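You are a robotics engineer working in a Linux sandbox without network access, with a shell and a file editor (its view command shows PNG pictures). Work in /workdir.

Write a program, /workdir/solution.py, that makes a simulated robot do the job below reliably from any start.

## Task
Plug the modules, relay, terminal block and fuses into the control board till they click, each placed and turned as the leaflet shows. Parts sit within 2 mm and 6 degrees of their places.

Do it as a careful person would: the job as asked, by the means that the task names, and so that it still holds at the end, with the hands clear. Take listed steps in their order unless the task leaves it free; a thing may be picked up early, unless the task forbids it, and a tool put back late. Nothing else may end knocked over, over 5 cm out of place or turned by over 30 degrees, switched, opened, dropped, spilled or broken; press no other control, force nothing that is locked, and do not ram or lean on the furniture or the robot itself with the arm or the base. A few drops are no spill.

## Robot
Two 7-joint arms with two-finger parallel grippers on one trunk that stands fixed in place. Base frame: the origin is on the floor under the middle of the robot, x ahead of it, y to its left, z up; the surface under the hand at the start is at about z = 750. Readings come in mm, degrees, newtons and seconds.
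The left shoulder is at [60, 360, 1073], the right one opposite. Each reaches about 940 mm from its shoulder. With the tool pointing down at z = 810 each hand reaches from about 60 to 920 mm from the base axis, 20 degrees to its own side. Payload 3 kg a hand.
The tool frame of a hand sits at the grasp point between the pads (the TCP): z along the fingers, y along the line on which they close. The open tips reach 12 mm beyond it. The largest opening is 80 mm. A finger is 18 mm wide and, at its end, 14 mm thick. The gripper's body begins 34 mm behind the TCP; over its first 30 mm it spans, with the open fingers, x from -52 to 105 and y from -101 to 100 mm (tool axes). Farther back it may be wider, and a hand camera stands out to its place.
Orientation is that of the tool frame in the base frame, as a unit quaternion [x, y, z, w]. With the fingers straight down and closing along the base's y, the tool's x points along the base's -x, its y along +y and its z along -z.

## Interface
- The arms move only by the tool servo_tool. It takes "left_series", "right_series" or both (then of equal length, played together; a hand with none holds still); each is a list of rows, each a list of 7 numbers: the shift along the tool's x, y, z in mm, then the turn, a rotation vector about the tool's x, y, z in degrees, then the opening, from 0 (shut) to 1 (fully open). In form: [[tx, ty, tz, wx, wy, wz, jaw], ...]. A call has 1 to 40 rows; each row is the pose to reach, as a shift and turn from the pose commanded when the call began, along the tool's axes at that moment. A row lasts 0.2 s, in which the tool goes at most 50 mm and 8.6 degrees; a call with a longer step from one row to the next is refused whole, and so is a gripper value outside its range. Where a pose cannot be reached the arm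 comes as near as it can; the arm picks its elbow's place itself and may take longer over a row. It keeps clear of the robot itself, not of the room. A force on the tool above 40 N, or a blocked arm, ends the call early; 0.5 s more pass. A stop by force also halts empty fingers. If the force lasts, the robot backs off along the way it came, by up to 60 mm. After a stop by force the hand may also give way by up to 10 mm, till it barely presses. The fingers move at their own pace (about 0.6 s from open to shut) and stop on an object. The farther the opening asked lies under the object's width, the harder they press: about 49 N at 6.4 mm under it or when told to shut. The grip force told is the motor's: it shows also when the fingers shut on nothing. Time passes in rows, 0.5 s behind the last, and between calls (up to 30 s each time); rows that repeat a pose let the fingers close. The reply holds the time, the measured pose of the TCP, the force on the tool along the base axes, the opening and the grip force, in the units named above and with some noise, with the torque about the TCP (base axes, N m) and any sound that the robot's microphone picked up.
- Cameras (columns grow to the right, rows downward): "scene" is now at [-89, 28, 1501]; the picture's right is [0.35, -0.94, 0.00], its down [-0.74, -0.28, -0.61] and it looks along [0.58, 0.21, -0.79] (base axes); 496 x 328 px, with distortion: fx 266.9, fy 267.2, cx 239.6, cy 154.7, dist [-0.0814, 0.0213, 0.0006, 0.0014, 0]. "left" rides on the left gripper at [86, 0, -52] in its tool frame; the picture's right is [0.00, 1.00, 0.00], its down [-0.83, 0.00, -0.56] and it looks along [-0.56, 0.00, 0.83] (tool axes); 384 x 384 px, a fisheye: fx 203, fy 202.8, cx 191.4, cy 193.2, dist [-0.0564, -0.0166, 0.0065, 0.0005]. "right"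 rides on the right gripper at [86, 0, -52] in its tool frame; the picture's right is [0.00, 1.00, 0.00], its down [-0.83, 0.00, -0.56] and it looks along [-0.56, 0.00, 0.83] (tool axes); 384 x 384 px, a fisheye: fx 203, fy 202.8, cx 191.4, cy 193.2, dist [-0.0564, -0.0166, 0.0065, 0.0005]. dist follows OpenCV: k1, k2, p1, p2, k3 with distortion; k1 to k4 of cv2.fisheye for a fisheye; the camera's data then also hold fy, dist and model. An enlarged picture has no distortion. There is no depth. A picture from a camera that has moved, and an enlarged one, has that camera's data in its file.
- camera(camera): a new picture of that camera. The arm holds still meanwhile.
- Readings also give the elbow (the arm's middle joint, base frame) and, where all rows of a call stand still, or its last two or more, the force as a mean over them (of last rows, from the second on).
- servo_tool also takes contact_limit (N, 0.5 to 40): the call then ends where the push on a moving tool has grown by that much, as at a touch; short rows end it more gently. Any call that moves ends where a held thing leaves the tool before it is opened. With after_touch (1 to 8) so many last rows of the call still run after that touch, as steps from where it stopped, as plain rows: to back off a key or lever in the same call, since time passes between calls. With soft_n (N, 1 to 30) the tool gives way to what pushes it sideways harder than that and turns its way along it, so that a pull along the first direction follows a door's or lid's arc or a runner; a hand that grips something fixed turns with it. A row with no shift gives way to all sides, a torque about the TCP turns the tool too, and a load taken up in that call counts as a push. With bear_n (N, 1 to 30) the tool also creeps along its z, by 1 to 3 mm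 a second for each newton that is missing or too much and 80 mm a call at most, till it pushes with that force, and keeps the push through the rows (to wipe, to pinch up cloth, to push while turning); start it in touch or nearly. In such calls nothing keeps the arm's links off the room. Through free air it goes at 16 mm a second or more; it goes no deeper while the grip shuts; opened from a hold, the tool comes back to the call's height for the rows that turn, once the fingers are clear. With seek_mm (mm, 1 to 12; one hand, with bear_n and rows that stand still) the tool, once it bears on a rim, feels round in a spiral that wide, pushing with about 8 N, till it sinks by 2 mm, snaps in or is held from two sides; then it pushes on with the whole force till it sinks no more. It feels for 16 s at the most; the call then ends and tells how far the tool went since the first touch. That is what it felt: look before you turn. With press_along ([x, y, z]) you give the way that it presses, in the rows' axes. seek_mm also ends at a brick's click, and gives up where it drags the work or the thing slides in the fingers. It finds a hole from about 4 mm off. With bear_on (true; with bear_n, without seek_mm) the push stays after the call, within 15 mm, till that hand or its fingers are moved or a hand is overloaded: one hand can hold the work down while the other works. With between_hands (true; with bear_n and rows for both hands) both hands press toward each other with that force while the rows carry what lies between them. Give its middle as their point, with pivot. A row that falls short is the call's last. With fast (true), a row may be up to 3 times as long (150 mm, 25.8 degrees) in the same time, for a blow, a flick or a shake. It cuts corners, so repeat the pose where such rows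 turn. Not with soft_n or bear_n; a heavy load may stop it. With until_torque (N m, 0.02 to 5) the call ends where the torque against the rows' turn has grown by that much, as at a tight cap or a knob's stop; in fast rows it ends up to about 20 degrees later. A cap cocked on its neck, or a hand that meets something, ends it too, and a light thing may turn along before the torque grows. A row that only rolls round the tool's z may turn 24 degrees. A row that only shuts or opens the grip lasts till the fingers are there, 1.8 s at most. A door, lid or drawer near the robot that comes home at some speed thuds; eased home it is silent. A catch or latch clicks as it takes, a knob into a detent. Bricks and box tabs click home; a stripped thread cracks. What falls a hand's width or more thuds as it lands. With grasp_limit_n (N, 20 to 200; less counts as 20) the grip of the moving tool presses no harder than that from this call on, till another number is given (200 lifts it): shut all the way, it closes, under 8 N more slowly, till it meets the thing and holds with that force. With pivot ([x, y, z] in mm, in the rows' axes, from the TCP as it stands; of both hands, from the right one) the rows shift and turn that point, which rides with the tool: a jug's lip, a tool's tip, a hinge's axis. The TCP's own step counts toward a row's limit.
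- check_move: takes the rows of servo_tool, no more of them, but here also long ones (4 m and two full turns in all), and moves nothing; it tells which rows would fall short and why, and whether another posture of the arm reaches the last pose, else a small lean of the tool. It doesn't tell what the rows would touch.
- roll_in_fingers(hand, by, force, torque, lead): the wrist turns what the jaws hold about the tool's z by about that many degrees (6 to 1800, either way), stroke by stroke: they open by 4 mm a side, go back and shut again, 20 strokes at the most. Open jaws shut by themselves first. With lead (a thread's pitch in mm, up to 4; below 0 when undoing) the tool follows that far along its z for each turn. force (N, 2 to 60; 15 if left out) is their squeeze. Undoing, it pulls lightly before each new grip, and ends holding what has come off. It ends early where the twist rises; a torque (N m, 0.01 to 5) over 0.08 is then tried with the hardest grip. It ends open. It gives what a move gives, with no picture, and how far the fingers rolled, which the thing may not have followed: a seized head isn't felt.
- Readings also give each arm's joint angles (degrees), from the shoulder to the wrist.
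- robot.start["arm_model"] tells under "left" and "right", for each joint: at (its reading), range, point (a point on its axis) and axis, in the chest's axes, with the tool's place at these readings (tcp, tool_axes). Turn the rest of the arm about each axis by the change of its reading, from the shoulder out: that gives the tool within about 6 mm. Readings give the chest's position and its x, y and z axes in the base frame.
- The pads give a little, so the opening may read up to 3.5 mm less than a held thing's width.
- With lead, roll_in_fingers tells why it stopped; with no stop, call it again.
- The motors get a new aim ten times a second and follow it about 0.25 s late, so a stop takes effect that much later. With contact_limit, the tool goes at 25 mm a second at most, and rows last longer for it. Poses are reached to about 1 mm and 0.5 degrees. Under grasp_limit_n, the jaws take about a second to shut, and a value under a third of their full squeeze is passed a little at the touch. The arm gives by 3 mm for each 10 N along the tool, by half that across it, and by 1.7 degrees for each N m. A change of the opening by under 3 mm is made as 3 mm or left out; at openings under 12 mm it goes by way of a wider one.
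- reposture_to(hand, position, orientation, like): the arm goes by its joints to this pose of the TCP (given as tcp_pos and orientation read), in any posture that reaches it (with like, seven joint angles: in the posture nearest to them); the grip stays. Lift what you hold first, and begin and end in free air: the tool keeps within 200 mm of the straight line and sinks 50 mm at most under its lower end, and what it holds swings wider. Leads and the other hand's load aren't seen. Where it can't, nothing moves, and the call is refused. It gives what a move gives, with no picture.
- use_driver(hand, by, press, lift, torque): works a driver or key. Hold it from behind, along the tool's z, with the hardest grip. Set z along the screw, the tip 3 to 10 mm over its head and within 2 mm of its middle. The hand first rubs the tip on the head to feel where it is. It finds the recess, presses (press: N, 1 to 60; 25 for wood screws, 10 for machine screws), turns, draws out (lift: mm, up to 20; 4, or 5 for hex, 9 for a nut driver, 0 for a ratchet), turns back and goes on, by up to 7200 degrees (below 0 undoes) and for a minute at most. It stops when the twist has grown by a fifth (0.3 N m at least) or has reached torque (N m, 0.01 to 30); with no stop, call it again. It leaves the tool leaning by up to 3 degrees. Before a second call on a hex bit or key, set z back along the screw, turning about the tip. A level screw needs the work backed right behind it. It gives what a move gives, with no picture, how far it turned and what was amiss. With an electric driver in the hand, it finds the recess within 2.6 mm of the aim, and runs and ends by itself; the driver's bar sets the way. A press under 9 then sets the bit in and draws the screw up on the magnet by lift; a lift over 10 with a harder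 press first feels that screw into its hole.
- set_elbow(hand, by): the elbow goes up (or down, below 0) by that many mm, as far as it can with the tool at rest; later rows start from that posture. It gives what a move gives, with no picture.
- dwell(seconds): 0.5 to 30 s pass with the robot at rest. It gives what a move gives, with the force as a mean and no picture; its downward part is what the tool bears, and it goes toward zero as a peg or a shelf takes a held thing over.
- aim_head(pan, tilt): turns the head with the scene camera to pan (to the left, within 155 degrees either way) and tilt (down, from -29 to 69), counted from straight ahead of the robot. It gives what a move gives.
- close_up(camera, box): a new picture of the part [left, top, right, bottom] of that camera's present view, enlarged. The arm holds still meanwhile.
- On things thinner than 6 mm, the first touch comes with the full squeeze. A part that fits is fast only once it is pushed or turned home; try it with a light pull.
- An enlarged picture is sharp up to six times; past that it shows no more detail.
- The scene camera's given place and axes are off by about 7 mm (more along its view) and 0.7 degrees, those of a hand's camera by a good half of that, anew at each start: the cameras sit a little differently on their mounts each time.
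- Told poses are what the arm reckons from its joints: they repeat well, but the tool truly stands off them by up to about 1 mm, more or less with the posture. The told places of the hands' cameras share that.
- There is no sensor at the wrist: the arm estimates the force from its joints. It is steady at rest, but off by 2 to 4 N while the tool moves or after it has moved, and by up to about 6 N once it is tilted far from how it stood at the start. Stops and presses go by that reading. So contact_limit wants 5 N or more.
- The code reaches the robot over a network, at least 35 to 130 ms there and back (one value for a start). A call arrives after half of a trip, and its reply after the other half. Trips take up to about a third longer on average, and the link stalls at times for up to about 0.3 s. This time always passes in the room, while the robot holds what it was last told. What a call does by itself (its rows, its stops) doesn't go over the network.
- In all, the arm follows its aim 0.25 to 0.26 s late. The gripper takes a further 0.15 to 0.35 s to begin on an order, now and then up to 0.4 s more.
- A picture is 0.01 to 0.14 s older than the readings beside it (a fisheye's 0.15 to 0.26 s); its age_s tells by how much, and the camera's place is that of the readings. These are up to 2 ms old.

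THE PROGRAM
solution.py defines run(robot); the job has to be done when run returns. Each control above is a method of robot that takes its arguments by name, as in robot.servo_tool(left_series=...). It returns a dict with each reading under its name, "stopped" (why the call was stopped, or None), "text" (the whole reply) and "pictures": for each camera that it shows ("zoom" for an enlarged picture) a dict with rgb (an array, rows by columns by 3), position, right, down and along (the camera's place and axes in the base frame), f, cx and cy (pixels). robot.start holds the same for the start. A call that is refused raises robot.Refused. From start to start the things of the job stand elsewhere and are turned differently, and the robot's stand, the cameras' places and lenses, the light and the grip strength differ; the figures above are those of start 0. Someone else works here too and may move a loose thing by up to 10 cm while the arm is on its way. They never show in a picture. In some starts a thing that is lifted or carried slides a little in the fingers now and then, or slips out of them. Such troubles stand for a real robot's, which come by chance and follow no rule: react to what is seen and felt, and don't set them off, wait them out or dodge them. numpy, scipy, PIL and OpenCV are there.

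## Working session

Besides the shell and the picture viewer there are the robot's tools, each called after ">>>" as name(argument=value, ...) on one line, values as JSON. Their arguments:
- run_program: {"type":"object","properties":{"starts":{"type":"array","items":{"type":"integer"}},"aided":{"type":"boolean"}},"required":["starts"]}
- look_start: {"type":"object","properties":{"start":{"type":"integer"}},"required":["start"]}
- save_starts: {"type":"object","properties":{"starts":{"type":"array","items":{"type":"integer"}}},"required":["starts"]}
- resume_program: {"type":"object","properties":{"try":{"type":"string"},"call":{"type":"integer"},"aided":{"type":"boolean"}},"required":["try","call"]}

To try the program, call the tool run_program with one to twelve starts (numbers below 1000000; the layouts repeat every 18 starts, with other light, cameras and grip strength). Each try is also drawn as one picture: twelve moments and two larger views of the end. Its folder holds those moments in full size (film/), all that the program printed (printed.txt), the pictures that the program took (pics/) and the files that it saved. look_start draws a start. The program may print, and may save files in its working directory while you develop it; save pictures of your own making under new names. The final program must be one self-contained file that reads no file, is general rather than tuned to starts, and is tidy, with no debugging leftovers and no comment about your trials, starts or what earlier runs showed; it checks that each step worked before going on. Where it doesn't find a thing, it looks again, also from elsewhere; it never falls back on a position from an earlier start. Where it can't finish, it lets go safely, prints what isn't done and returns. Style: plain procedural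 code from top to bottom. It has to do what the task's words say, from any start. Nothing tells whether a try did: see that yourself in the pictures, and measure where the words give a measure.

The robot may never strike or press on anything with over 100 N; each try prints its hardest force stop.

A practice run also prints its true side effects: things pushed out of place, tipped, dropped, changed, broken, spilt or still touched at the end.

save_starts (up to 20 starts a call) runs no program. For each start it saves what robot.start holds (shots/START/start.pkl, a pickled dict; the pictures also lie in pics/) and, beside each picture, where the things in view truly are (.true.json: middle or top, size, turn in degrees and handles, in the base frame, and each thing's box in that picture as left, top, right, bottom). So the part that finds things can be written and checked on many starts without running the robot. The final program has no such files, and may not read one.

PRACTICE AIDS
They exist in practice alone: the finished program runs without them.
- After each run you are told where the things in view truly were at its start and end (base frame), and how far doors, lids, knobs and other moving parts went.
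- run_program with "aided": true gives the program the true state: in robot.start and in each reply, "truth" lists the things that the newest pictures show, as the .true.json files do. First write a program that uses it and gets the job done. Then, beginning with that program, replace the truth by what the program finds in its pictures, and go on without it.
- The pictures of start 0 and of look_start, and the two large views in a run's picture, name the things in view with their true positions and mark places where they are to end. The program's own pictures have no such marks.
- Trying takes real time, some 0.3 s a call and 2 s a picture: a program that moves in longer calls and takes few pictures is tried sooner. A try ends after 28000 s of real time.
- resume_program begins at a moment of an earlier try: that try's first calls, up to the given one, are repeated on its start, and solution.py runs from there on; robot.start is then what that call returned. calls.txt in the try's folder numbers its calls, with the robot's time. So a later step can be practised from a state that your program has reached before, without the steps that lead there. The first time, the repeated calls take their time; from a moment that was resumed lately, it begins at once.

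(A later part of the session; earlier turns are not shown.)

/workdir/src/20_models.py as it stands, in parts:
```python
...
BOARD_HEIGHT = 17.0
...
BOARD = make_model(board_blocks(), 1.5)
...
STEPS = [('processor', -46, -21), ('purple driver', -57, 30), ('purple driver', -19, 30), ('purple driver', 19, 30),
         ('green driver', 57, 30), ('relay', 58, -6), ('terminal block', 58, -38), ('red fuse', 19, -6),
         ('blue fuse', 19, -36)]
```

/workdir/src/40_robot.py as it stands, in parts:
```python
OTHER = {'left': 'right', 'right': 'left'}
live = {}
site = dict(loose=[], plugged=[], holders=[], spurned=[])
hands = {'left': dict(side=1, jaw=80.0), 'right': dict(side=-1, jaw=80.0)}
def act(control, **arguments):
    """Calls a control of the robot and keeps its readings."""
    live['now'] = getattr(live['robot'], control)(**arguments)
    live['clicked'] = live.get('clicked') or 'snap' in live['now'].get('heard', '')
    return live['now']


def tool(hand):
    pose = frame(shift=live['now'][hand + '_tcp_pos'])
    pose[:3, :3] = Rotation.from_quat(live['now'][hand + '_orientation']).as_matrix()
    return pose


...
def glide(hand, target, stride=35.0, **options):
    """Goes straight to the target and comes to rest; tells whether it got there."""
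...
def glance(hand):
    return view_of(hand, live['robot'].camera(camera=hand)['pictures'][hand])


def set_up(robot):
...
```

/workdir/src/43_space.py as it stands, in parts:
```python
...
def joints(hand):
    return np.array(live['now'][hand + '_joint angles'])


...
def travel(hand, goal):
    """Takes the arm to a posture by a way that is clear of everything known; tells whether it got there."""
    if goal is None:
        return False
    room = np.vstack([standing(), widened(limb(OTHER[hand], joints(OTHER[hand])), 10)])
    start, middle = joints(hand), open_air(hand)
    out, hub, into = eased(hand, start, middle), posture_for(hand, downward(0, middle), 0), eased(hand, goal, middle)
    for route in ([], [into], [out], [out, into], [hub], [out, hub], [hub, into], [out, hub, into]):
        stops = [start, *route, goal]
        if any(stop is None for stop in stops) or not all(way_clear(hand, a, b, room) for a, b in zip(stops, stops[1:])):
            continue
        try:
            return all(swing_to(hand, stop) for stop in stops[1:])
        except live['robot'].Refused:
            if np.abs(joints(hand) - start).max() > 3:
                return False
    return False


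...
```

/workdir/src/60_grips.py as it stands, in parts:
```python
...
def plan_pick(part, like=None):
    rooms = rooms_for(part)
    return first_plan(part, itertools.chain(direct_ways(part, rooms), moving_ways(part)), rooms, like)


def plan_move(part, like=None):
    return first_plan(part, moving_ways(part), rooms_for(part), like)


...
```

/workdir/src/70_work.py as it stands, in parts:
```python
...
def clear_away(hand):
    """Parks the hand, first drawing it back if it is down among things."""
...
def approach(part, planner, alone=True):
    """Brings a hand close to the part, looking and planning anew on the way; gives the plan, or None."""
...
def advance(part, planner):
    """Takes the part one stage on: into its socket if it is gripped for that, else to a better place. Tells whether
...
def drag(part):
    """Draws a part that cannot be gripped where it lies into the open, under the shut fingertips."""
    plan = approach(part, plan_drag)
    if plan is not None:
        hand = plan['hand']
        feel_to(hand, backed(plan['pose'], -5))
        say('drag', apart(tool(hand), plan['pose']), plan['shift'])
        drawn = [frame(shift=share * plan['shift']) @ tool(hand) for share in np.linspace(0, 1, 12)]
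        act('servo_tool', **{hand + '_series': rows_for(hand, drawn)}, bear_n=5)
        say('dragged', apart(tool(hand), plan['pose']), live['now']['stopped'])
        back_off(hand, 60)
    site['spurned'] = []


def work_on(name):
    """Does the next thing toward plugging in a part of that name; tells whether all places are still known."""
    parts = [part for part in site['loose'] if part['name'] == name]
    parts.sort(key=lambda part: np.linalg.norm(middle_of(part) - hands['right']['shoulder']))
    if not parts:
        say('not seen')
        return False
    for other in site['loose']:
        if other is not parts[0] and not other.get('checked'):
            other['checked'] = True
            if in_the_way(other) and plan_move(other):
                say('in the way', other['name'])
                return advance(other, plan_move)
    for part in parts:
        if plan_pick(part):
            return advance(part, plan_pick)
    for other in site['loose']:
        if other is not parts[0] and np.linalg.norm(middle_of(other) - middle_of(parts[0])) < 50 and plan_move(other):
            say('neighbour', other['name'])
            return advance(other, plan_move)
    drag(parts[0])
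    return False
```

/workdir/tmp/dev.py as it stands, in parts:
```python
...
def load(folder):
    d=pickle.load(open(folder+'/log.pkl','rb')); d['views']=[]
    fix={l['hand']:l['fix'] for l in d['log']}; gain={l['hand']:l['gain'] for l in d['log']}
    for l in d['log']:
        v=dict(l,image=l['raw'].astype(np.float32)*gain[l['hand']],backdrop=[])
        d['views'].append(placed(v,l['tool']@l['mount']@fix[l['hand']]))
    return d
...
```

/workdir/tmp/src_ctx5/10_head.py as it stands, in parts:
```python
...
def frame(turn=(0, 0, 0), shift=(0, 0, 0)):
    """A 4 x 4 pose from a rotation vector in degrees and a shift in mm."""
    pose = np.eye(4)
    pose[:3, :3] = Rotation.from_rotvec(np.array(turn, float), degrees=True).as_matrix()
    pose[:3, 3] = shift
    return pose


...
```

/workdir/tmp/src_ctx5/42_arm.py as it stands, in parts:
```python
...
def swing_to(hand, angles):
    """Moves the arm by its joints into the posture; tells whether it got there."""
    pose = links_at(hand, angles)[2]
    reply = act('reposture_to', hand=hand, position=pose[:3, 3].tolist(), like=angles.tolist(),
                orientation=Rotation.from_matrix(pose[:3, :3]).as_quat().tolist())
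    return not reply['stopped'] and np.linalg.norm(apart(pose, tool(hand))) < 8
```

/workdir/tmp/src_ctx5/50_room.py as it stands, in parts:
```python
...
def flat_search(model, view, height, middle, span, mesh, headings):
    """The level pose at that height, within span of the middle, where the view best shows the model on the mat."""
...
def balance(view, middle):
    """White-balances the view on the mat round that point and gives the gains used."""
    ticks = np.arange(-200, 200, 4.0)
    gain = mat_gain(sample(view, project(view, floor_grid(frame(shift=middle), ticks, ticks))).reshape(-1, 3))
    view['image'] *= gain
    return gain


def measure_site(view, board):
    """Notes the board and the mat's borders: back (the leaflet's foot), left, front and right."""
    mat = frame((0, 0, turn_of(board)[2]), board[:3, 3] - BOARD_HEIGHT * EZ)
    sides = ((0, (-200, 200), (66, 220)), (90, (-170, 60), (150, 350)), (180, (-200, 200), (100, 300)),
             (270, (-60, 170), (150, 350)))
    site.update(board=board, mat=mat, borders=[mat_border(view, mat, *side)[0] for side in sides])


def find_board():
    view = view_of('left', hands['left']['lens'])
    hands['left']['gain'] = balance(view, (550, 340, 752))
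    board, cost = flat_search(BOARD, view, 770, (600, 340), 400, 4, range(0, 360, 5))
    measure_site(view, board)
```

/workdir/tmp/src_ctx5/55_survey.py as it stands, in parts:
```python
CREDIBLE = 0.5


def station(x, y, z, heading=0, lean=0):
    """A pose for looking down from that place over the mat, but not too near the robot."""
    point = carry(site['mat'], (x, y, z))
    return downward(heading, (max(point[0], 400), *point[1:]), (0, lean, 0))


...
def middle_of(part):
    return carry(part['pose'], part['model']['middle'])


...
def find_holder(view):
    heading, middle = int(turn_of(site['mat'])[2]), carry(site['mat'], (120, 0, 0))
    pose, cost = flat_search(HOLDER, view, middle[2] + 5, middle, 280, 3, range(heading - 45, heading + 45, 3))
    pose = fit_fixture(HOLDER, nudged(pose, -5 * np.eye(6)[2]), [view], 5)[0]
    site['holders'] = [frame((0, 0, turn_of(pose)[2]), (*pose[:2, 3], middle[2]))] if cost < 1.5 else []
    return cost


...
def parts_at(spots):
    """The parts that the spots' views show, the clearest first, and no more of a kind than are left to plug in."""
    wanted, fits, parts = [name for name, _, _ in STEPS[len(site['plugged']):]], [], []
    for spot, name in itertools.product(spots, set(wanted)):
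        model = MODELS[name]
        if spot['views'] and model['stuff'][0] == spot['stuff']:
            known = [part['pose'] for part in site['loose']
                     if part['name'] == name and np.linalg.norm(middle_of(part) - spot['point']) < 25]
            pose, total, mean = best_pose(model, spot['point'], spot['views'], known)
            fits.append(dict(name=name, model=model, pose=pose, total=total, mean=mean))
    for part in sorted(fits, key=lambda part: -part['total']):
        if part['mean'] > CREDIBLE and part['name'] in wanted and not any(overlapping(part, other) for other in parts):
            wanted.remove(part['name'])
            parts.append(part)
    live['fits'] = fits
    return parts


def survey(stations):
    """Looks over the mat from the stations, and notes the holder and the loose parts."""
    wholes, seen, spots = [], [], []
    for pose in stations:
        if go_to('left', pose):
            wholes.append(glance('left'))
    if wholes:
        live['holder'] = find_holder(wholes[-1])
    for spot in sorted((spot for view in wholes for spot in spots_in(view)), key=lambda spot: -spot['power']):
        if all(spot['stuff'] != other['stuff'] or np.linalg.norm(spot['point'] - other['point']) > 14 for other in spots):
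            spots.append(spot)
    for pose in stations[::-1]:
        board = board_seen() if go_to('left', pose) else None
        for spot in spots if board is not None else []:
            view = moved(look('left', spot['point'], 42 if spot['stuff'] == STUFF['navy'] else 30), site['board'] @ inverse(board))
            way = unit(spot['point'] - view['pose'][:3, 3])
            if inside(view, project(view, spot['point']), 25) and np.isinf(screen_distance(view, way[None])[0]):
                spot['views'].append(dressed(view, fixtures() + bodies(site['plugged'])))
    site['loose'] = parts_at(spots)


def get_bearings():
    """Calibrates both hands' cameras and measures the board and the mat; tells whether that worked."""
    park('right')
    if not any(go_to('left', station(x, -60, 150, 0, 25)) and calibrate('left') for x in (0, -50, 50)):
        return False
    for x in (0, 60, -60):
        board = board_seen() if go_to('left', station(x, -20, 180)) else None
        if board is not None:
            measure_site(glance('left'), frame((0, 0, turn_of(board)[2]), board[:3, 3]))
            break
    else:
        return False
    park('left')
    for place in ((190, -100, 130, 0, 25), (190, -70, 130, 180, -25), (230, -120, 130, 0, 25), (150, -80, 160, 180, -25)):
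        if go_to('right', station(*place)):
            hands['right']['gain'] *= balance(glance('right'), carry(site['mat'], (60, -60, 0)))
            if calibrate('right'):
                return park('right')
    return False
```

```bash
cd /workdir && python3 - <<'E'
def sub(path,old,new,count=1):
    s=open(path).read(); assert old in s,(path,old[:60]); open(path,'w').write(s.replace(old,new,count))
sub('src/40_robot.py','''    """Calls a control of the robot and keeps its readings."""
    live['now'] = getattr(live['robot'], control)(**arguments)
    live['clicked'] = live.get('clicked') or 'snap' in live['now'].get('heard', '')
''','''    """Calls a control of the robot and keeps its readings. A call that is refused counts as stopped."""
    try:
        live['now'] = getattr(live['robot'], control)(**arguments)
    except live['robot'].Refused as refusal:
        live['now'] = dict(live['now'], stopped=f'refused: {refusal}', heard='')
    live['clicked'] = live['clicked'] or 'snap' in live['now'].get('heard', '')
''')
sub('src/40_robot.py',"live = {}","live = dict(clicked=False)")
sub('src/43_space.py','''        try:
            return all(swing_to(hand, stop) for stop in stops[1:])
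        except live['robot'].Refused:
            if np.abs(joints(hand) - start).max() > 3:
                return False
''','''        arrived = all(swing_to(hand, stop) for stop in stops[1:])
        if arrived or np.abs(joints(hand) - start).max() > 3:
            return arrived
''')
s=open('src/50_room.py').read(); a=s.index('def find_board')
s=s[:a]+'''def find_board():
    """Finds the board roughly from high above, moving aside if it is not in sight; tells whether that worked."""
    start = tool('left')
    for shift in ((0, 0, 0), (120, -80, 0), (60, -200, 0)):
        if any(shift):
            glide('left', frame(shift=shift) @ start, contact_limit=15)
        view = glance('left')
        ahead = np.r_[tool('left')[:2, 3] + (280, -130), TABLE]
        hands['left']['gain'] *= balance(view, ahead)
        board, cost = flat_search(BOARD, view, TABLE + BOARD_HEIGHT, ahead, 400, 4, range(0, 360, 5))
        say('board cost', round(cost, 2))
        if cost < 1.7:
            measure_site(view, board)
            return True
    return False
'''
s="TABLE = 752\n\n\n"+s
open('src/50_room.py','w').write(s)
sub('src/55_survey.py',"CREDIBLE = 0.5\n","""CREDIBLE = 0.5
STATIONS = [(-70, -45, 180), (120, -45, 180), (60, 10, 200, 90), (-20, 10, 200, -90), (-130, 20, 170), (60, 30, 170)]
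""")
sub('src/55_survey.py',"live['holder'] = find_holder(wholes[-1])","find_holder(wholes[:2][-1])")
sub('src/55_survey.py',"    return cost\n","")
sub('src/55_survey.py',"    live['fits'] = fits\n","")
sub('src/55_survey.py',"    wholes, seen, spots = [], [], []","    wholes, spots = [], []")
sub('src/55_survey.py',"def get_bearings():",'''def find_parts():
    """Surveys the mat, from more and more places while any part is missing."""
    clear_away('right')
    for count in (2, 4, 6):
        survey([station(*place) for place in STATIONS[:count]])
        say('survey', count, [part['name'][:2] for part in site['loose']])
        if len(site['loose']) + len(site['plugged']) == len(STEPS):
            break


def get_bearings():''')
s=open('src/70_work.py').read(); a=s.index('def work_on')
s=s[:a]+'''def move_on(part):
    """Brings a part out of a tight place, by gripping or else by dragging; tells whether its place is known then."""
    return advance(part, plan_move) if plan_move(part) else drag(part)


def work_on(name):
    """Does the next thing toward plugging in a part of that name; tells whether all places are still known."""
    parts = [part for part in site['loose'] if part['name'] == name]
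    parts.sort(key=lambda part: np.linalg.norm(middle_of(part) - hands['right']['shoulder']))
    if not parts:
        say('not seen')
        return False
    for part in parts:
        if plan_pick(part):
            return advance(part, plan_pick)
    for other in site['loose']:
        if other is not parts[0] and np.linalg.norm(middle_of(other) - middle_of(parts[0])) < 50 and plan_move(other):
            say('neighbour', other['name'])
            return advance(other, plan_move)
    return drag(parts[0])
'''
s=s.replace('''under the shut fingertips."""
    plan = approach(part, plan_drag)''','''under the shut fingertips. It has to
    be looked for again afterwards, so this tells that its place is not known."""
    plan = approach(part, plan_drag)''').replace("    site['spurned'] = []\n","    site['spurned'] = []\n    return False\n")
open('src/70_work.py','w').write(s)
open('src/90_run.py','w').write('''def assemble():
    """Frees the parts that lie in the way, then plugs in one part after the other in the leaflet's order."""
    find_parts()
    for _ in range(5):
        part = next(filter(in_the_way, site['loose']), None)
        say('===== in the way', part and part['name'])
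        if part is None:
            break
        if not move_on(part):
            find_parts()
    for done, (name, *_) in enumerate(STEPS):
        for _ in range(14):
            live['tag'] = '%d %s' % (done, name)
            say('=====', name, round(live['now']['clock']))
            if not work_on(name):
                find_parts()
            if len(site['plugged']) > done:
                break
        else:
            return


def run(robot):
    set_up(robot)
    if find_board() and get_bearings():
        assemble()
        clear_away('right')
        clear_away('left')
    else:
        print('The board was not found, or the cameras could not be checked.')
    undone = [name for name, _, _ in STEPS[len(site['plugged']):]]
    print('Not plugged in: ' + ', '.join(undone) if undone else 'All parts are plugged in.')
''')
E
cat > tmp/g5.py <<'E'
exec(open('/workdir/tmp/dev.py').read())
out=[]
def say(*w): out.append(w[1])
class R: pass
for s in range(18):
    r=R(); r.start=pickle.load(open(f'shots/{s}/start.pkl','rb')); r.camera=lambda camera: r.start; set_up(r)
    find_board(); out.append(tuple(site['board'][:2,3].round().astype(int).tolist()))
    if s<3:
        v=glance('left'); out.append('off %.2f'%flat_search(BOARD,v,769,(600,-50),150,4,range(0,360,5))[1])
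print(*out)
E
python3 tmp/g5.py
```

```text
1.2 (495, 328) off 1.97 1.29 (695, 286) off 1.99 1.33 (692, 278) off 2.00 1.18 (598, 431) 1.22 (542, 329) 1.5 (649, 284) 1.27 (544, 336) 1.27 (594, 274) 1.14 (496, 332) 1.22 (545, 322) 1.15 (640, 381) 1.43 (597, 278) 1.06 (488, 328) 1.16 (494, 378) 1.42 (639, 328) 1.03 (440, 426) 1.19 (489, 328) 1.32 (553, 371)
```

```bash
cd /workdir; ls; wc -l src/*.py; cat tmp/build.sh
```

```text
__pycache__
pics
runs
shots
solution.py
src
start0
tmp
   54 src/10_head.py
  140 src/20_models.py
  217 src/30_vision.py
  109 src/35_search.py
  112 src/40_robot.py
   39 src/42_arm.py
  143 src/43_space.py
   47 src/45_calib.py
   90 src/50_room.py
  142 src/55_survey.py
  236 src/60_grips.py
  316 src/70_work.py
   32 src/90_run.py
 1677 total
#!/bin/bash
# usage: build.sh [extra files appended]
cd /workdir
python3 - "$@" <<'P'
import glob,sys
parts=[open(f).read().strip('\n') for f in sorted(glob.glob('src/[0-9]*.py'))+sys.argv[1:]]
open('solution.py','w').write('\n\n\n'.join(parts)+'\n')
P
python3 -m py_compile solution.py && wc -l solution.py
```

```bash
cd /workdir; cat src/10_head.py src/20_models.py src/30_vision.py
```

```text
import itertools

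import cv2
import numpy as np
from scipy.optimize import least_squares
from scipy.spatial.transform import Rotation

EX, EY, EZ = np.eye(3)


def unit(v):
    return v / np.linalg.norm(v, axis=-1, keepdims=True)


def frame(turn=(0, 0, 0), shift=(0, 0, 0)):
    """A 4 x 4 pose from a rotation vector in degrees and a shift in mm."""
    pose = np.eye(4)
    pose[:3, :3] = Rotation.from_rotvec(np.array(turn, float), degrees=True).as_matrix()
    pose[:3, 3] = shift
    return pose


def posed(axes, place):
    """A pose from its x, y and z axes and its origin."""
    return frame(Rotation.from_matrix(np.array(axes, float).T).as_rotvec(degrees=True), place)


def turn_of(pose):
    return Rotation.from_matrix(pose[:3, :3]).as_rotvec(degrees=True)


def inverse(pose):
    return np.linalg.inv(pose)


def carry(pose, points):
    return np.asarray(points, float) @ pose[:3, :3].T + pose[:3, 3]


def nudged(pose, step):
    """The pose shifted by step[:3] and turned about its own origin by step[3:], both in outer axes."""
    new = frame(step[3:]) @ pose
    new[:3, 3] = pose[:3, 3] + step[:3]
    return new


def apart(a, b):
    """The step that nudges pose b into pose a."""
    return np.r_[a[:3, 3] - b[:3, 3], turn_of(a @ inverse(b))]


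def close(a, b, mm, degrees):
    step = apart(a, b)
    return np.linalg.norm(step[:3]) < mm and np.linalg.norm(step[3:]) < degrees
# Each stuff's red, green and blue when the mat is in balance, and how far its hue, saturation and log brightness stray.
COLOURS = {
    'mat': (66, 89, 109, 0.010, 0.025, 0.60), 'black': (44, 41, 38, 0.020, 0.030, 0.45),
    'steel': (165, 158, 145, 0.015, 0.025, 0.45), 'cream': (186, 172, 140, 0.012, 0.022, 0.45),
    'wood': (169, 138, 90, 0.015, 0.030, 0.50), 'gold': (155, 124, 62, 0.015, 0.070, 0.55),
    'red': (150, 42, 36, 0.040, 0.130, 0.60), 'orange': (195, 112, 44, 0.016, 0.060, 0.60),
    'green': (50, 128, 62, 0.030, 0.080, 0.65), 'purple': (85, 47, 116, 0.025, 0.065, 0.70),
    'blue': (52, 93, 170, 0.012, 0.070, 0.55), 'navy': (55, 80, 130, 0.012, 0.065, 0.50),
}
STUFF = {name: k for k, name in enumerate(COLOURS)}
BACKGROUND = STUFF['mat']
PITCH = 2.54


def misfit_table():
    """For every colour, in steps of 4, how badly it suits each stuff, from 0 to 4."""
    colours = np.stack(np.meshgrid(*[np.arange(3, 257, 4.0)] * 3, indexing='ij'), -1)
    total, white, costs = colours.sum(-1), np.array([0.345, 0.336, 0.319]), []
    for name, (*like, hue, saturation, light) in COLOURS.items():
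        tint = np.array(like) / sum(like) - white
        off = colours / total[..., None] - white - tint
        along = off @ unit(tint)
        cost = ((off ** 2).sum(-1) - along ** 2) / (hue + 2 / total) ** 2 + along ** 2 / (saturation + 3 / total) ** 2
        costs.append(np.minimum(0.5 * cost + 0.5 * (np.log(total / sum(like)) / light) ** 2, 2.5 if name == 'mat' else 4))
    return np.stack(costs, -1).astype(np.float32)


def block_edges(middle, half, disc, spacing):
    """Points along a block's edges, each with the edge's direction and the normals of its two faces."""
    if disc:
        for angle in np.arange(0, 2 * np.pi, spacing / half[0]):
            out = np.array([np.cos(angle), np.sin(angle), 0])
            yield middle + out * half[0] + EZ * half[2], np.cross(EZ, out), (EZ, EZ + out)
        return
    for k, si, sj in itertools.product(range(3), (-1, 1), (-1, 1)):
        run, a, b = np.eye(3)[k], si * np.eye(3)[k - 1], sj * np.eye(3)[k - 2]
        count = int(2 * half[k] / spacing)
        for t in (2 * np.arange(count) + 1 - count) / max(count, 1):
            yield middle + (a + b + run * t) * half, run, (a, b)


def make_model(blocks, spacing):
    """A model from blocks (stuff, middle, size and maybe 'disc'), with points along the blocks' edges."""
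    owner, points, runs, faces = zip(*((n, *edge) for n, block in enumerate(blocks)
                                       for edge in block_edges(block[1], np.array(block[2]) / 2, len(block) > 3, spacing)))
    middles, sizes = (np.array([block[k] for block in blocks], float) for k in (1, 2))
    low, high = middles - sizes / 2, middles + sizes / 2
    return dict(points=np.array(points), runs=np.array(runs), faces=np.array(faces), owner=np.array(owner),
                low=low, high=high, middle=(low.min(0) + high.max(0)) / 2,
                radius=np.linalg.norm(high.max(0) - low.min(0)) / 2,
                stuff=np.array([STUFF[block[0]] for block in blocks]))


def bounds(model):
    return model['low'].min(0), model['high'].max(0)


def hand_boxes(gap, margin=0.0):
    """The fingers, the gripper's body and its camera as boxes in the tool frame."""
    boxes = [((-21, -104, -100), (21, 104, -34)), ((-52, -16, -88), (-20, 16, -46))]
    for side in (-1, 1):
        for wide, inner, outer, back, front in ((9, 0, 14, -7, 12), (10, 8, 20, -15, -7), (11, 9, 28, -34, -15)):
            ys = sorted((side * (gap / 2 + inner), side * (gap / 2 + outer)))
            boxes.append(((-wide, ys[0], back), (wide, ys[1], front)))
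    boxes = np.array(boxes, float)
    return boxes[:, 0] - margin, boxes[:, 1] + margin


def board_blocks():
    """The control board: x to its right, y to its back, z up from the middle of its top face."""
    sockets = [('black', (-46, -21 + y), (40.6, 5.25)) for y in (-7.62, 7.62)]
    for x in (-57, -19, 19, 57):
        sockets += [('red', (x - 6.35, 30), (5.25, 22.8)), ('black', (x + 6.35, 30), (5.25, 22.8))]
    sockets += [('cream', (19, -6), (24.05, 10.05)), ('cream', (19, -36), (24.05, 10.05)),
                ('cream', (51.9, -6), (5.25, 12.65)), ('cream', (64.1, -6), (5.25, 7.55)),
                ('green', (58, -38), (24.45, 12.05))]
    return ([(stuff, (*middle, SOCKET_TOP / 2), (*size, SOCKET_TOP)) for stuff, middle, size in sockets]
            + [('black', (0, 0, -0.8), (170, 110, 1.6)), ('wood', (0, 0, -13.5), (200, 124, 9))])


def holder_blocks():
    """The loose parts holder, from the middle of its underside."""
    cups = [((-26, 26), (21.2, 14), (14, 7)), ((26, 26), (28.1, 14), (21, 7)), ((-26, -26), (22.6, 7.5), (15.5, 1.5)),
            ((26, -26), (22.6, 7.5), (15.5, 1.5))]
    return ([('steel', (0, 0, 2.4), (96, 104, 4.8))] + [('steel', (*at, 9), (*size, 8.5)) for at, size, _ in cups]
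            + [('black', (*at, 13.25), (*hole, 0.1)) for at, _, hole in cups])


def pin_row(x, count, top, along_x=False):
    places = [(x, y) for y in (np.arange(count) - (count - 1) / 2) * PITCH]
    return [('gold', (*place[::-1 if along_x else 1], (top - 6) / 2), (0.64, 0.64, top + 6)) for place in places]


# A part's frame has the board's axes when it is plugged in, and its origin where it then meets its socket.
def processor_blocks():
    return ([('navy', (0, 0, 3.35), (44.8, 18.3, 1.6)), ('steel', (-17, 0, 7.3), (13.6, 11.9, 6.3)),
             ('black', (-23.8, 0, 7.3), (0.2, 9, 3.8)), ('black', (5.1, 0, 4.6), (10, 10, 0.9)),
             ('steel', (16.5, 0, 5.15), (4.5, 5.9, 2))]
            + [('black', (0, y, 1.27), (38.1, 2.54, 2.54)) for y in (-7.62, 7.62)]
            + pin_row(-7.62, 15, 4.95, True) + pin_row(7.62, 15, 4.95, True))


def driver_blocks(stuff):
    return ([(stuff, (0, 0, 3.35), (15.2, 20.3, 1.6)), (stuff, (0, 2.45, 5.6), (11.2, 13.85, 2.9)),
             ('red', (-6.35, 0, 1.27), (2.54, 20.25, 2.54)), ('black', (6.35, 0, 1.27), (2.54, 20.25, 2.54)),
             ('steel', (0, -7.7, 5.15), (4.6, 4.6, 2), 'disc')]
            + [(stuff, (2.55 * k, 2.45, 11.6), (1, 13.85, 9.05)) for k in range(-2, 3)]
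            + pin_row(-6.35, 8, 4.95) + pin_row(6.35, 8, 4.95))


def relay_blocks():
    return ([('orange', (0, 0, 7.75), axis + (18.2, 14.5, 14.5)) for axis in (EX, EY, EZ)]
            + [('black', (-7.1, 0, 15.5), (3, 13.2, 0.1))] + pin_row(-6.1, 4, 0) + pin_row(6.1, 2, 0))


def terminal_blocks():
    ways = np.arange(-3, 4, 2) * PITCH
    return ([('green', (0, 0, 6.2), (20.7, 12.5, 12)), ('green', (0, 0, -3.55), (19.9, 6.75, 7.5))]
            + [('steel', (x, -2.45, 12.2), (3.85, 3.85, 0.2), 'disc') for x in ways]
            + [('black', (x, -6.25, 5.25), (3.4, 0.2, 4.5)) for x in ways])


def fuse_blocks(stuff):
    return ([(stuff, (0, 0, 5.35), (18.5, 4.2, 10.7)), (stuff, (0, 0, 11.6), (19.2, 5.2, 1.8))]
            + [('steel', (x, 0, -3.25), (5.25, 0.65, 6.5)) for x in (-4.65, 4.65)])


MISFITS = misfit_table()
SOCKET_TOP = 8.45
BOARD_HEIGHT = 17.0
HOLDER = make_model(holder_blocks(), 1.5)
BOARD = make_model(board_blocks(), 1.5)
MODELS = {name: make_model(blocks, 0.7) for name, blocks in {
    'processor': processor_blocks(), 'purple driver': driver_blocks('purple'), 'green driver': driver_blocks('green'),
    'relay': relay_blocks(), 'terminal block': terminal_blocks(), 'red fuse': fuse_blocks('red'),
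    'blue fuse': fuse_blocks('blue')}.items()}
# The leaflet's steps: each part with its socket on the board.
STEPS = [('processor', -46, -21), ('purple driver', -57, 30), ('purple driver', -19, 30), ('purple driver', 19, 30),
         ('green driver', 57, 30), ('relay', 58, -6), ('terminal block', 58, -38), ('red fuse', 19, -6),
         ('blue fuse', 19, -36)]
INNER_WEIGHT = 0.3


def project(view, points):
    local = carry(view['inward'], points)
    if 'dist' not in view:
        return local[..., :2] / np.maximum(local[..., 2:], 1.0) * view['f'] + view['centre']
    off = np.linalg.norm(local[..., :2], axis=-1, keepdims=True) + 1e-9
    angle = np.arctan2(off, local[..., 2:])
    return local[..., :2] / off * angle * np.polyval([*view['dist'][::-1], 1], angle ** 2) * view['f'] + view['centre']


def rays(view, pixels):
    flat = (np.asarray(pixels, float) - view['centre']) / view['f']
    return unit(np.concatenate([flat, np.ones(flat.shape[:-1] + (1,))], -1) @ view['pose'][:3, :3].T)


def placed(view, pose):
    return dict(view, pose=pose, inward=inverse(pose))


def cast(eye, ways, low, high):
    """Distance along each ray to each axis-parallel box, infinite where it misses."""
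    slow = (1 / np.where(np.abs(ways) < 1e-7, 1e-7, ways)).astype(np.float32)
    near, far = np.float32(0), np.float32(np.inf)
    for k in range(3):
        a = slow[:, k, None] * (low[:, k] - eye[k]).astype(np.float32)
        b = slow[:, k, None] * (high[:, k] - eye[k]).astype(np.float32)
        near, far = np.maximum(near, np.minimum(a, b)), np.minimum(far, np.maximum(a, b))
    return np.where(far > near, near, np.inf)


def screen_distance(view, ways):
    """How far each ray gets before it meets something known to stand in the view."""
    reach = np.full(len(ways), np.inf)
    for pose, low, high in view['screens']:
        eye = carry(inverse(pose), view['pose'][:3, 3])
        reach = np.minimum(reach, cast(eye, ways @ pose[:3, :3], low, high).min(1))
    return reach


def stuff_along(model, pose, view, ways):
    """The model's stuff that each ray meets first, or BACKGROUND, and the distance to it."""
    eye = carry(inverse(pose), view['pose'][:3, 3])
    reach = cast(eye, ways @ pose[:3, :3], model['low'], model['high'])
    first = reach.min(1)
    return np.where(np.isfinite(first), model['stuff'][reach.argmin(1)], BACKGROUND), first


def misfit(colours, stuff):
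    index = np.clip(colours / 4, 0, 63).astype(int)
    return MISFITS[index[..., 0], index[..., 1], index[..., 2], stuff]


def sample(view, pixels):
    grid = pixels.astype(np.float32)
    return cv2.remap(view['image'], grid[..., 0], grid[..., 1], cv2.INTER_LINEAR, borderMode=cv2.BORDER_REPLICATE)


def inside(view, pixels, margin=3):
    return ((pixels > margin) & (pixels < np.array(view['image'].shape[1::-1]) - 1 - margin)).all(-1)


def seen_edges(model, pose, view):
    """The model's edge points that the view should show: pixel, outward normal, stuff on both sides, and
    how each moves along its normal when the pose is nudged."""
    camera = view['pose'][:3, 3]
    eye = carry(inverse(pose), camera)
    toward = eye - model['points']
    facing = (np.einsum('nk,nfk->nf', toward, model['faces']) > 0).sum(1)
    world = carry(pose, model['points'])
    pixels = project(view, world)
    pick = np.nonzero((facing > 0) & inside(view, pixels))[0]
    length = np.linalg.norm(toward[pick], axis=1)
    reach = cast(eye, -toward[pick] / length[:, None], model['low'], model['high'])
    reach[np.arange(len(pick)), model['owner'][pick]] = np.inf
    clear = np.minimum(reach.min(1, initial=np.inf), screen_distance(view, unit(world[pick] - camera)))
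    pick = pick[clear > length - 0.1]
    world, pixels = world[pick], pixels[pick]
    along = unit(project(view, world + 0.1 * model['runs'][pick] @ pose[:3, :3].T) - pixels + 1e-9)
    normal = along[:, ::-1] * [1, -1]
    outward = project(view, world + 0.1 * model['faces'][pick].sum(1) @ pose[:3, :3].T) - pixels
    normal *= np.where((outward * normal).sum(1) < 0, -1, 1)[:, None]
    slope = np.stack([((project(view, world + 0.1 * e) - pixels) * normal).sum(1) * 10 for e in (EX, EY, EZ)], 1)
    own = model['stuff'][model['owner'][pick]]
    beyond = stuff_along(model, pose, view, rays(view, pixels + 1.5 * normal))[0]
    outline = facing[pick] == 1
    return dict(pick=pick, pixels=pixels, normal=normal, own=own, beyond=np.where(outline, beyond, own),
                outline=outline, slope=np.c_[slope, np.radians(np.cross(world - pose[:3, 3], slope))])


def edge_profiles(view, edges, steps):
    tangent = edges['normal'][:, ::-1] * [1, -1]
    line = edges['pixels'][:, None] + edges['normal'][:, None] * steps[:, None]
    return sum(sample(view, line + k * tangent[:, None]) for k in (-1.5, 0, 1.5)) / 3


def border_strength(view, edges, steps):
    """Along each edge point's normal, how much each place looks like the border between its two stuffs (0 to 1)."""
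    colours = edge_profiles(view, edges, steps)
    lean = np.clip(misfit(colours, edges['beyond'][:, None]) - misfit(colours, edges['own'][:, None]), -1.5, 1.5)
    kernel = np.array([[1, 1, 1, 0, -1, -1, -1]], np.float32) / 9
    return np.maximum(cv2.filter2D(lean.astype(np.float32), -1, kernel, borderType=cv2.BORDER_REPLICATE), 0)


def best_peaks(strength, steps, reach):
    """For each row the offset and height of its best peak, near ones preferred."""
    middle = strength[:, 1:-1]
    peaks = (middle >= strength[:, 2:]) & (middle > strength[:, :-2]) & (np.abs(steps[1:-1]) <= reach)
    peaks &= (strength[:, 2:] > 0) & (strength[:, :-2] > 0)
    worth = np.where(peaks, np.sqrt(middle) * np.exp(-0.5 * (steps[1:-1] / reach) ** 2), 0)
    rows, k = np.arange(len(worth)), worth.argmax(1) + 1
    a, b, c = strength[rows, k - 1], strength[rows, k], strength[rows, k + 1]
    offset = steps[k] + (steps[1] - steps[0]) * np.clip(0.5 * (a - c) / np.minimum(a - 2 * b + c, -1e-6), -1, 1)
    return offset, np.where(worth.max(1) > 0, b, 0)


def edge_offsets(model, pose, view, reach, sharp):
    """Finds the model's edges within reach (mm) of where the pose puts them: by colour, or by contrast if sharp.
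    Gives the edges, their offsets in pixels, their weights and the reach in pixels."""
    edges = seen_edges(model, pose, view)
    usable = ((edges['own'] != edges['beyond']) | sharp) & ((edges['own'] != STUFF['gold']) | (reach < PITCH / 3))
    edges = {key: value[usable] for key, value in edges.items()}
    reach = max(reach * view['f'] / np.linalg.norm(pose[:3, 3] - view['pose'][:3, 3]), 1.5)
    if not len(edges['pick']):
        return edges, np.zeros(0), np.zeros(0), reach
    if sharp:
        steps = np.arange(-reach - 2, reach + 2.1, 0.5)
        colours = edge_profiles(view, edges, steps)
        contrast = np.linalg.norm(colours[:, 2:] - colours[:, :-2], axis=2)
        rise = cv2.filter2D(misfit(colours, edges['own'][:, None]), -1, np.array([[-1, -1, -1, 0, 1, 1, 1]]) / 3)
        contrast[(rise[:, 1:-1] < -0.4) & (edges['own'] != edges['beyond'])[:, None]] = 0
        offset, height = best_peaks(contrast, steps[1:-1], reach)
        weight = np.clip((height - 3) / 12, 0, 1) * np.where(edges['outline'], 1, INNER_WEIGHT)
    else:
        stride = max(reach / 10, 0.7)
        steps = np.arange(-reach - 4 * stride, reach + 4.1 * stride, stride)
        offset, weight = best_peaks(border_strength(view, edges, steps), steps, reach)
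    return edges, offset, weight, reach


def align(model, pose, views, reaches, sharp=False, doubt=None, prior=None):
    """Moves the pose till the model's edges lie on those of the views. doubt is the 6 x 6 covariance of the prior
    pose. Gives the pose, the share of edges that agree and the information that the views hold about the pose."""
    stiff = np.linalg.inv(np.diag([20.0] * 3 + [30.0] * 3) ** 2 if doubt is None else doubt)
    prior = pose if prior is None else prior
    agreed, known = 0.0, np.zeros((6, 6))
    for reach in reaches:
        found = [edge_offsets(model, pose, view, reach, sharp) for view in views]
        slope = np.concatenate([f[0]['slope'] / f[3] for f in found])
        offset = np.concatenate([f[1] / f[3] for f in found])
        weight = np.concatenate([f[2] for f in found])
        if weight.sum() < 5:
            return pose, 0.0, np.zeros((6, 6))
        step = np.zeros(6)
        for width in (1.0, 0.6, 0.4, 0.3, 0.25):
            trust = weight / (1 + ((offset - slope @ step) / width) ** 2) ** 2
            known = slope.T * trust @ slope
            step = np.linalg.solve(known + stiff, slope.T @ (trust * offset) + stiff @ apart(prior, pose))
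        pose = nudged(pose, step)
        counted = np.concatenate([(f[0]['own'] != f[0]['beyond']) | (f[0]['own'] == BACKGROUND) for f in found])
        agreed = ((weight > 0.2) & (np.abs(offset - slope @ step) < 0.5))[counted].sum() / max(counted.sum(), 1)
    return pose, agreed, known


def edge_candidates(model, pose, view, reach):
    """For each edge point that the view should show: how it moves when the pose is nudged, and the offsets (mm) and
    weights of the likeliest edges in the picture within reach of it."""
    edges = seen_edges(model, pose, view)
    edges = {key: value[edges['own'] != STUFF['gold']] for key, value in edges.items()}
    if not len(edges['pick']):
        return np.zeros((3, 0, 6))
    scale = view['f'] / np.linalg.norm(pose[:3, 3] - view['pose'][:3, 3])
    steps = np.arange(-reach * scale - 3, reach * scale + 3, 0.5)
    colours = edge_profiles(view, edges, steps)
    contrast = np.linalg.norm(colours[:, 7:-3] - colours[:, 3:-7], axis=2)
    suits = np.exp(-misfit(colours, edges['own'][:, None]) / 2)
    inner, outer = suits[:, :-10], suits[:, 10:]
    apt = np.where((edges['own'] == edges['beyond'])[:, None], np.minimum(inner, outer), inner * (1.2 - outer))
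    weight = np.clip((contrast - 4) / 14, 0, 1) * (0.25 + np.minimum(1.5 * apt, 0.75))
    weight *= contrast >= cv2.dilate(contrast, np.ones((1, 7)))
    best = np.argsort(-weight, axis=1)[:, :6]
    return edges['slope'] / scale, steps[5:-5][best] / scale, np.take_along_axis(weight, best, 1)


def hunt(model, pose, view, doubt, prior):
    """Aligns the model from many starts round the pose at once, each as far off as the doubt allows, and gives the
    pose in which most edges agree."""
    slope, offsets, weights = (column.astype(np.float32) for column in edge_candidates(model, pose, view, 3.5))
    stiff, wish = np.linalg.inv(doubt) * 0.25, apart(prior, pose)
    steps = np.random.default_rng(0).multivariate_normal(np.zeros(6), doubt, 160) * np.linspace(0, 1.2, 160)[:, None]
    products = (slope[:, :, None] * slope[:, None]).reshape(-1, 36)
    for width in (0.5, 0.5, 0.4, 0.4, 0.3, 0.3, 0.2, 0.2, 0.15, 0.15):
        misses = offsets - (steps.astype(np.float32) @ slope.T)[..., None]
        pulls = weights / (1 + (misses / width) ** 2) ** 2
        total = pulls.sum(2) + 0.3
        known = ((1 - 0.3 / total) @ products).reshape(-1, 6, 6) + stiff
        push = ((pulls * misses).sum(2) / total) @ slope + (wish - steps) @ stiff
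        steps += 1.5 * np.linalg.solve(known, push[..., None])[..., 0]
    score = pulls.max(2).sum(1) - 4 * ((wish - steps) @ stiff * (wish - steps)).sum(1)
    return nudged(pose, steps[score.argmax()])


def agreement(model, pose, view):
    """The share of the model's edges that the view bears out."""
    _, offsets, weights = edge_candidates(model, pose, view, 0.6)
    return (weights / (1 + (offsets / 0.3) ** 2) ** 2).max(1).sum() / (len(weights) + 10)


def tracked(model, pose, view, doubt=np.diag([2, 2, 2, 6, 6, 6]) ** 2):
    """The pose within the doubt of the given one that the view's edges bear out best."""
    found = pose
    for _ in range(3):
        last, found = found, hunt(model, found, view, doubt, pose)
        if close(found, last, 0.6, 2):
            break
    return found
```

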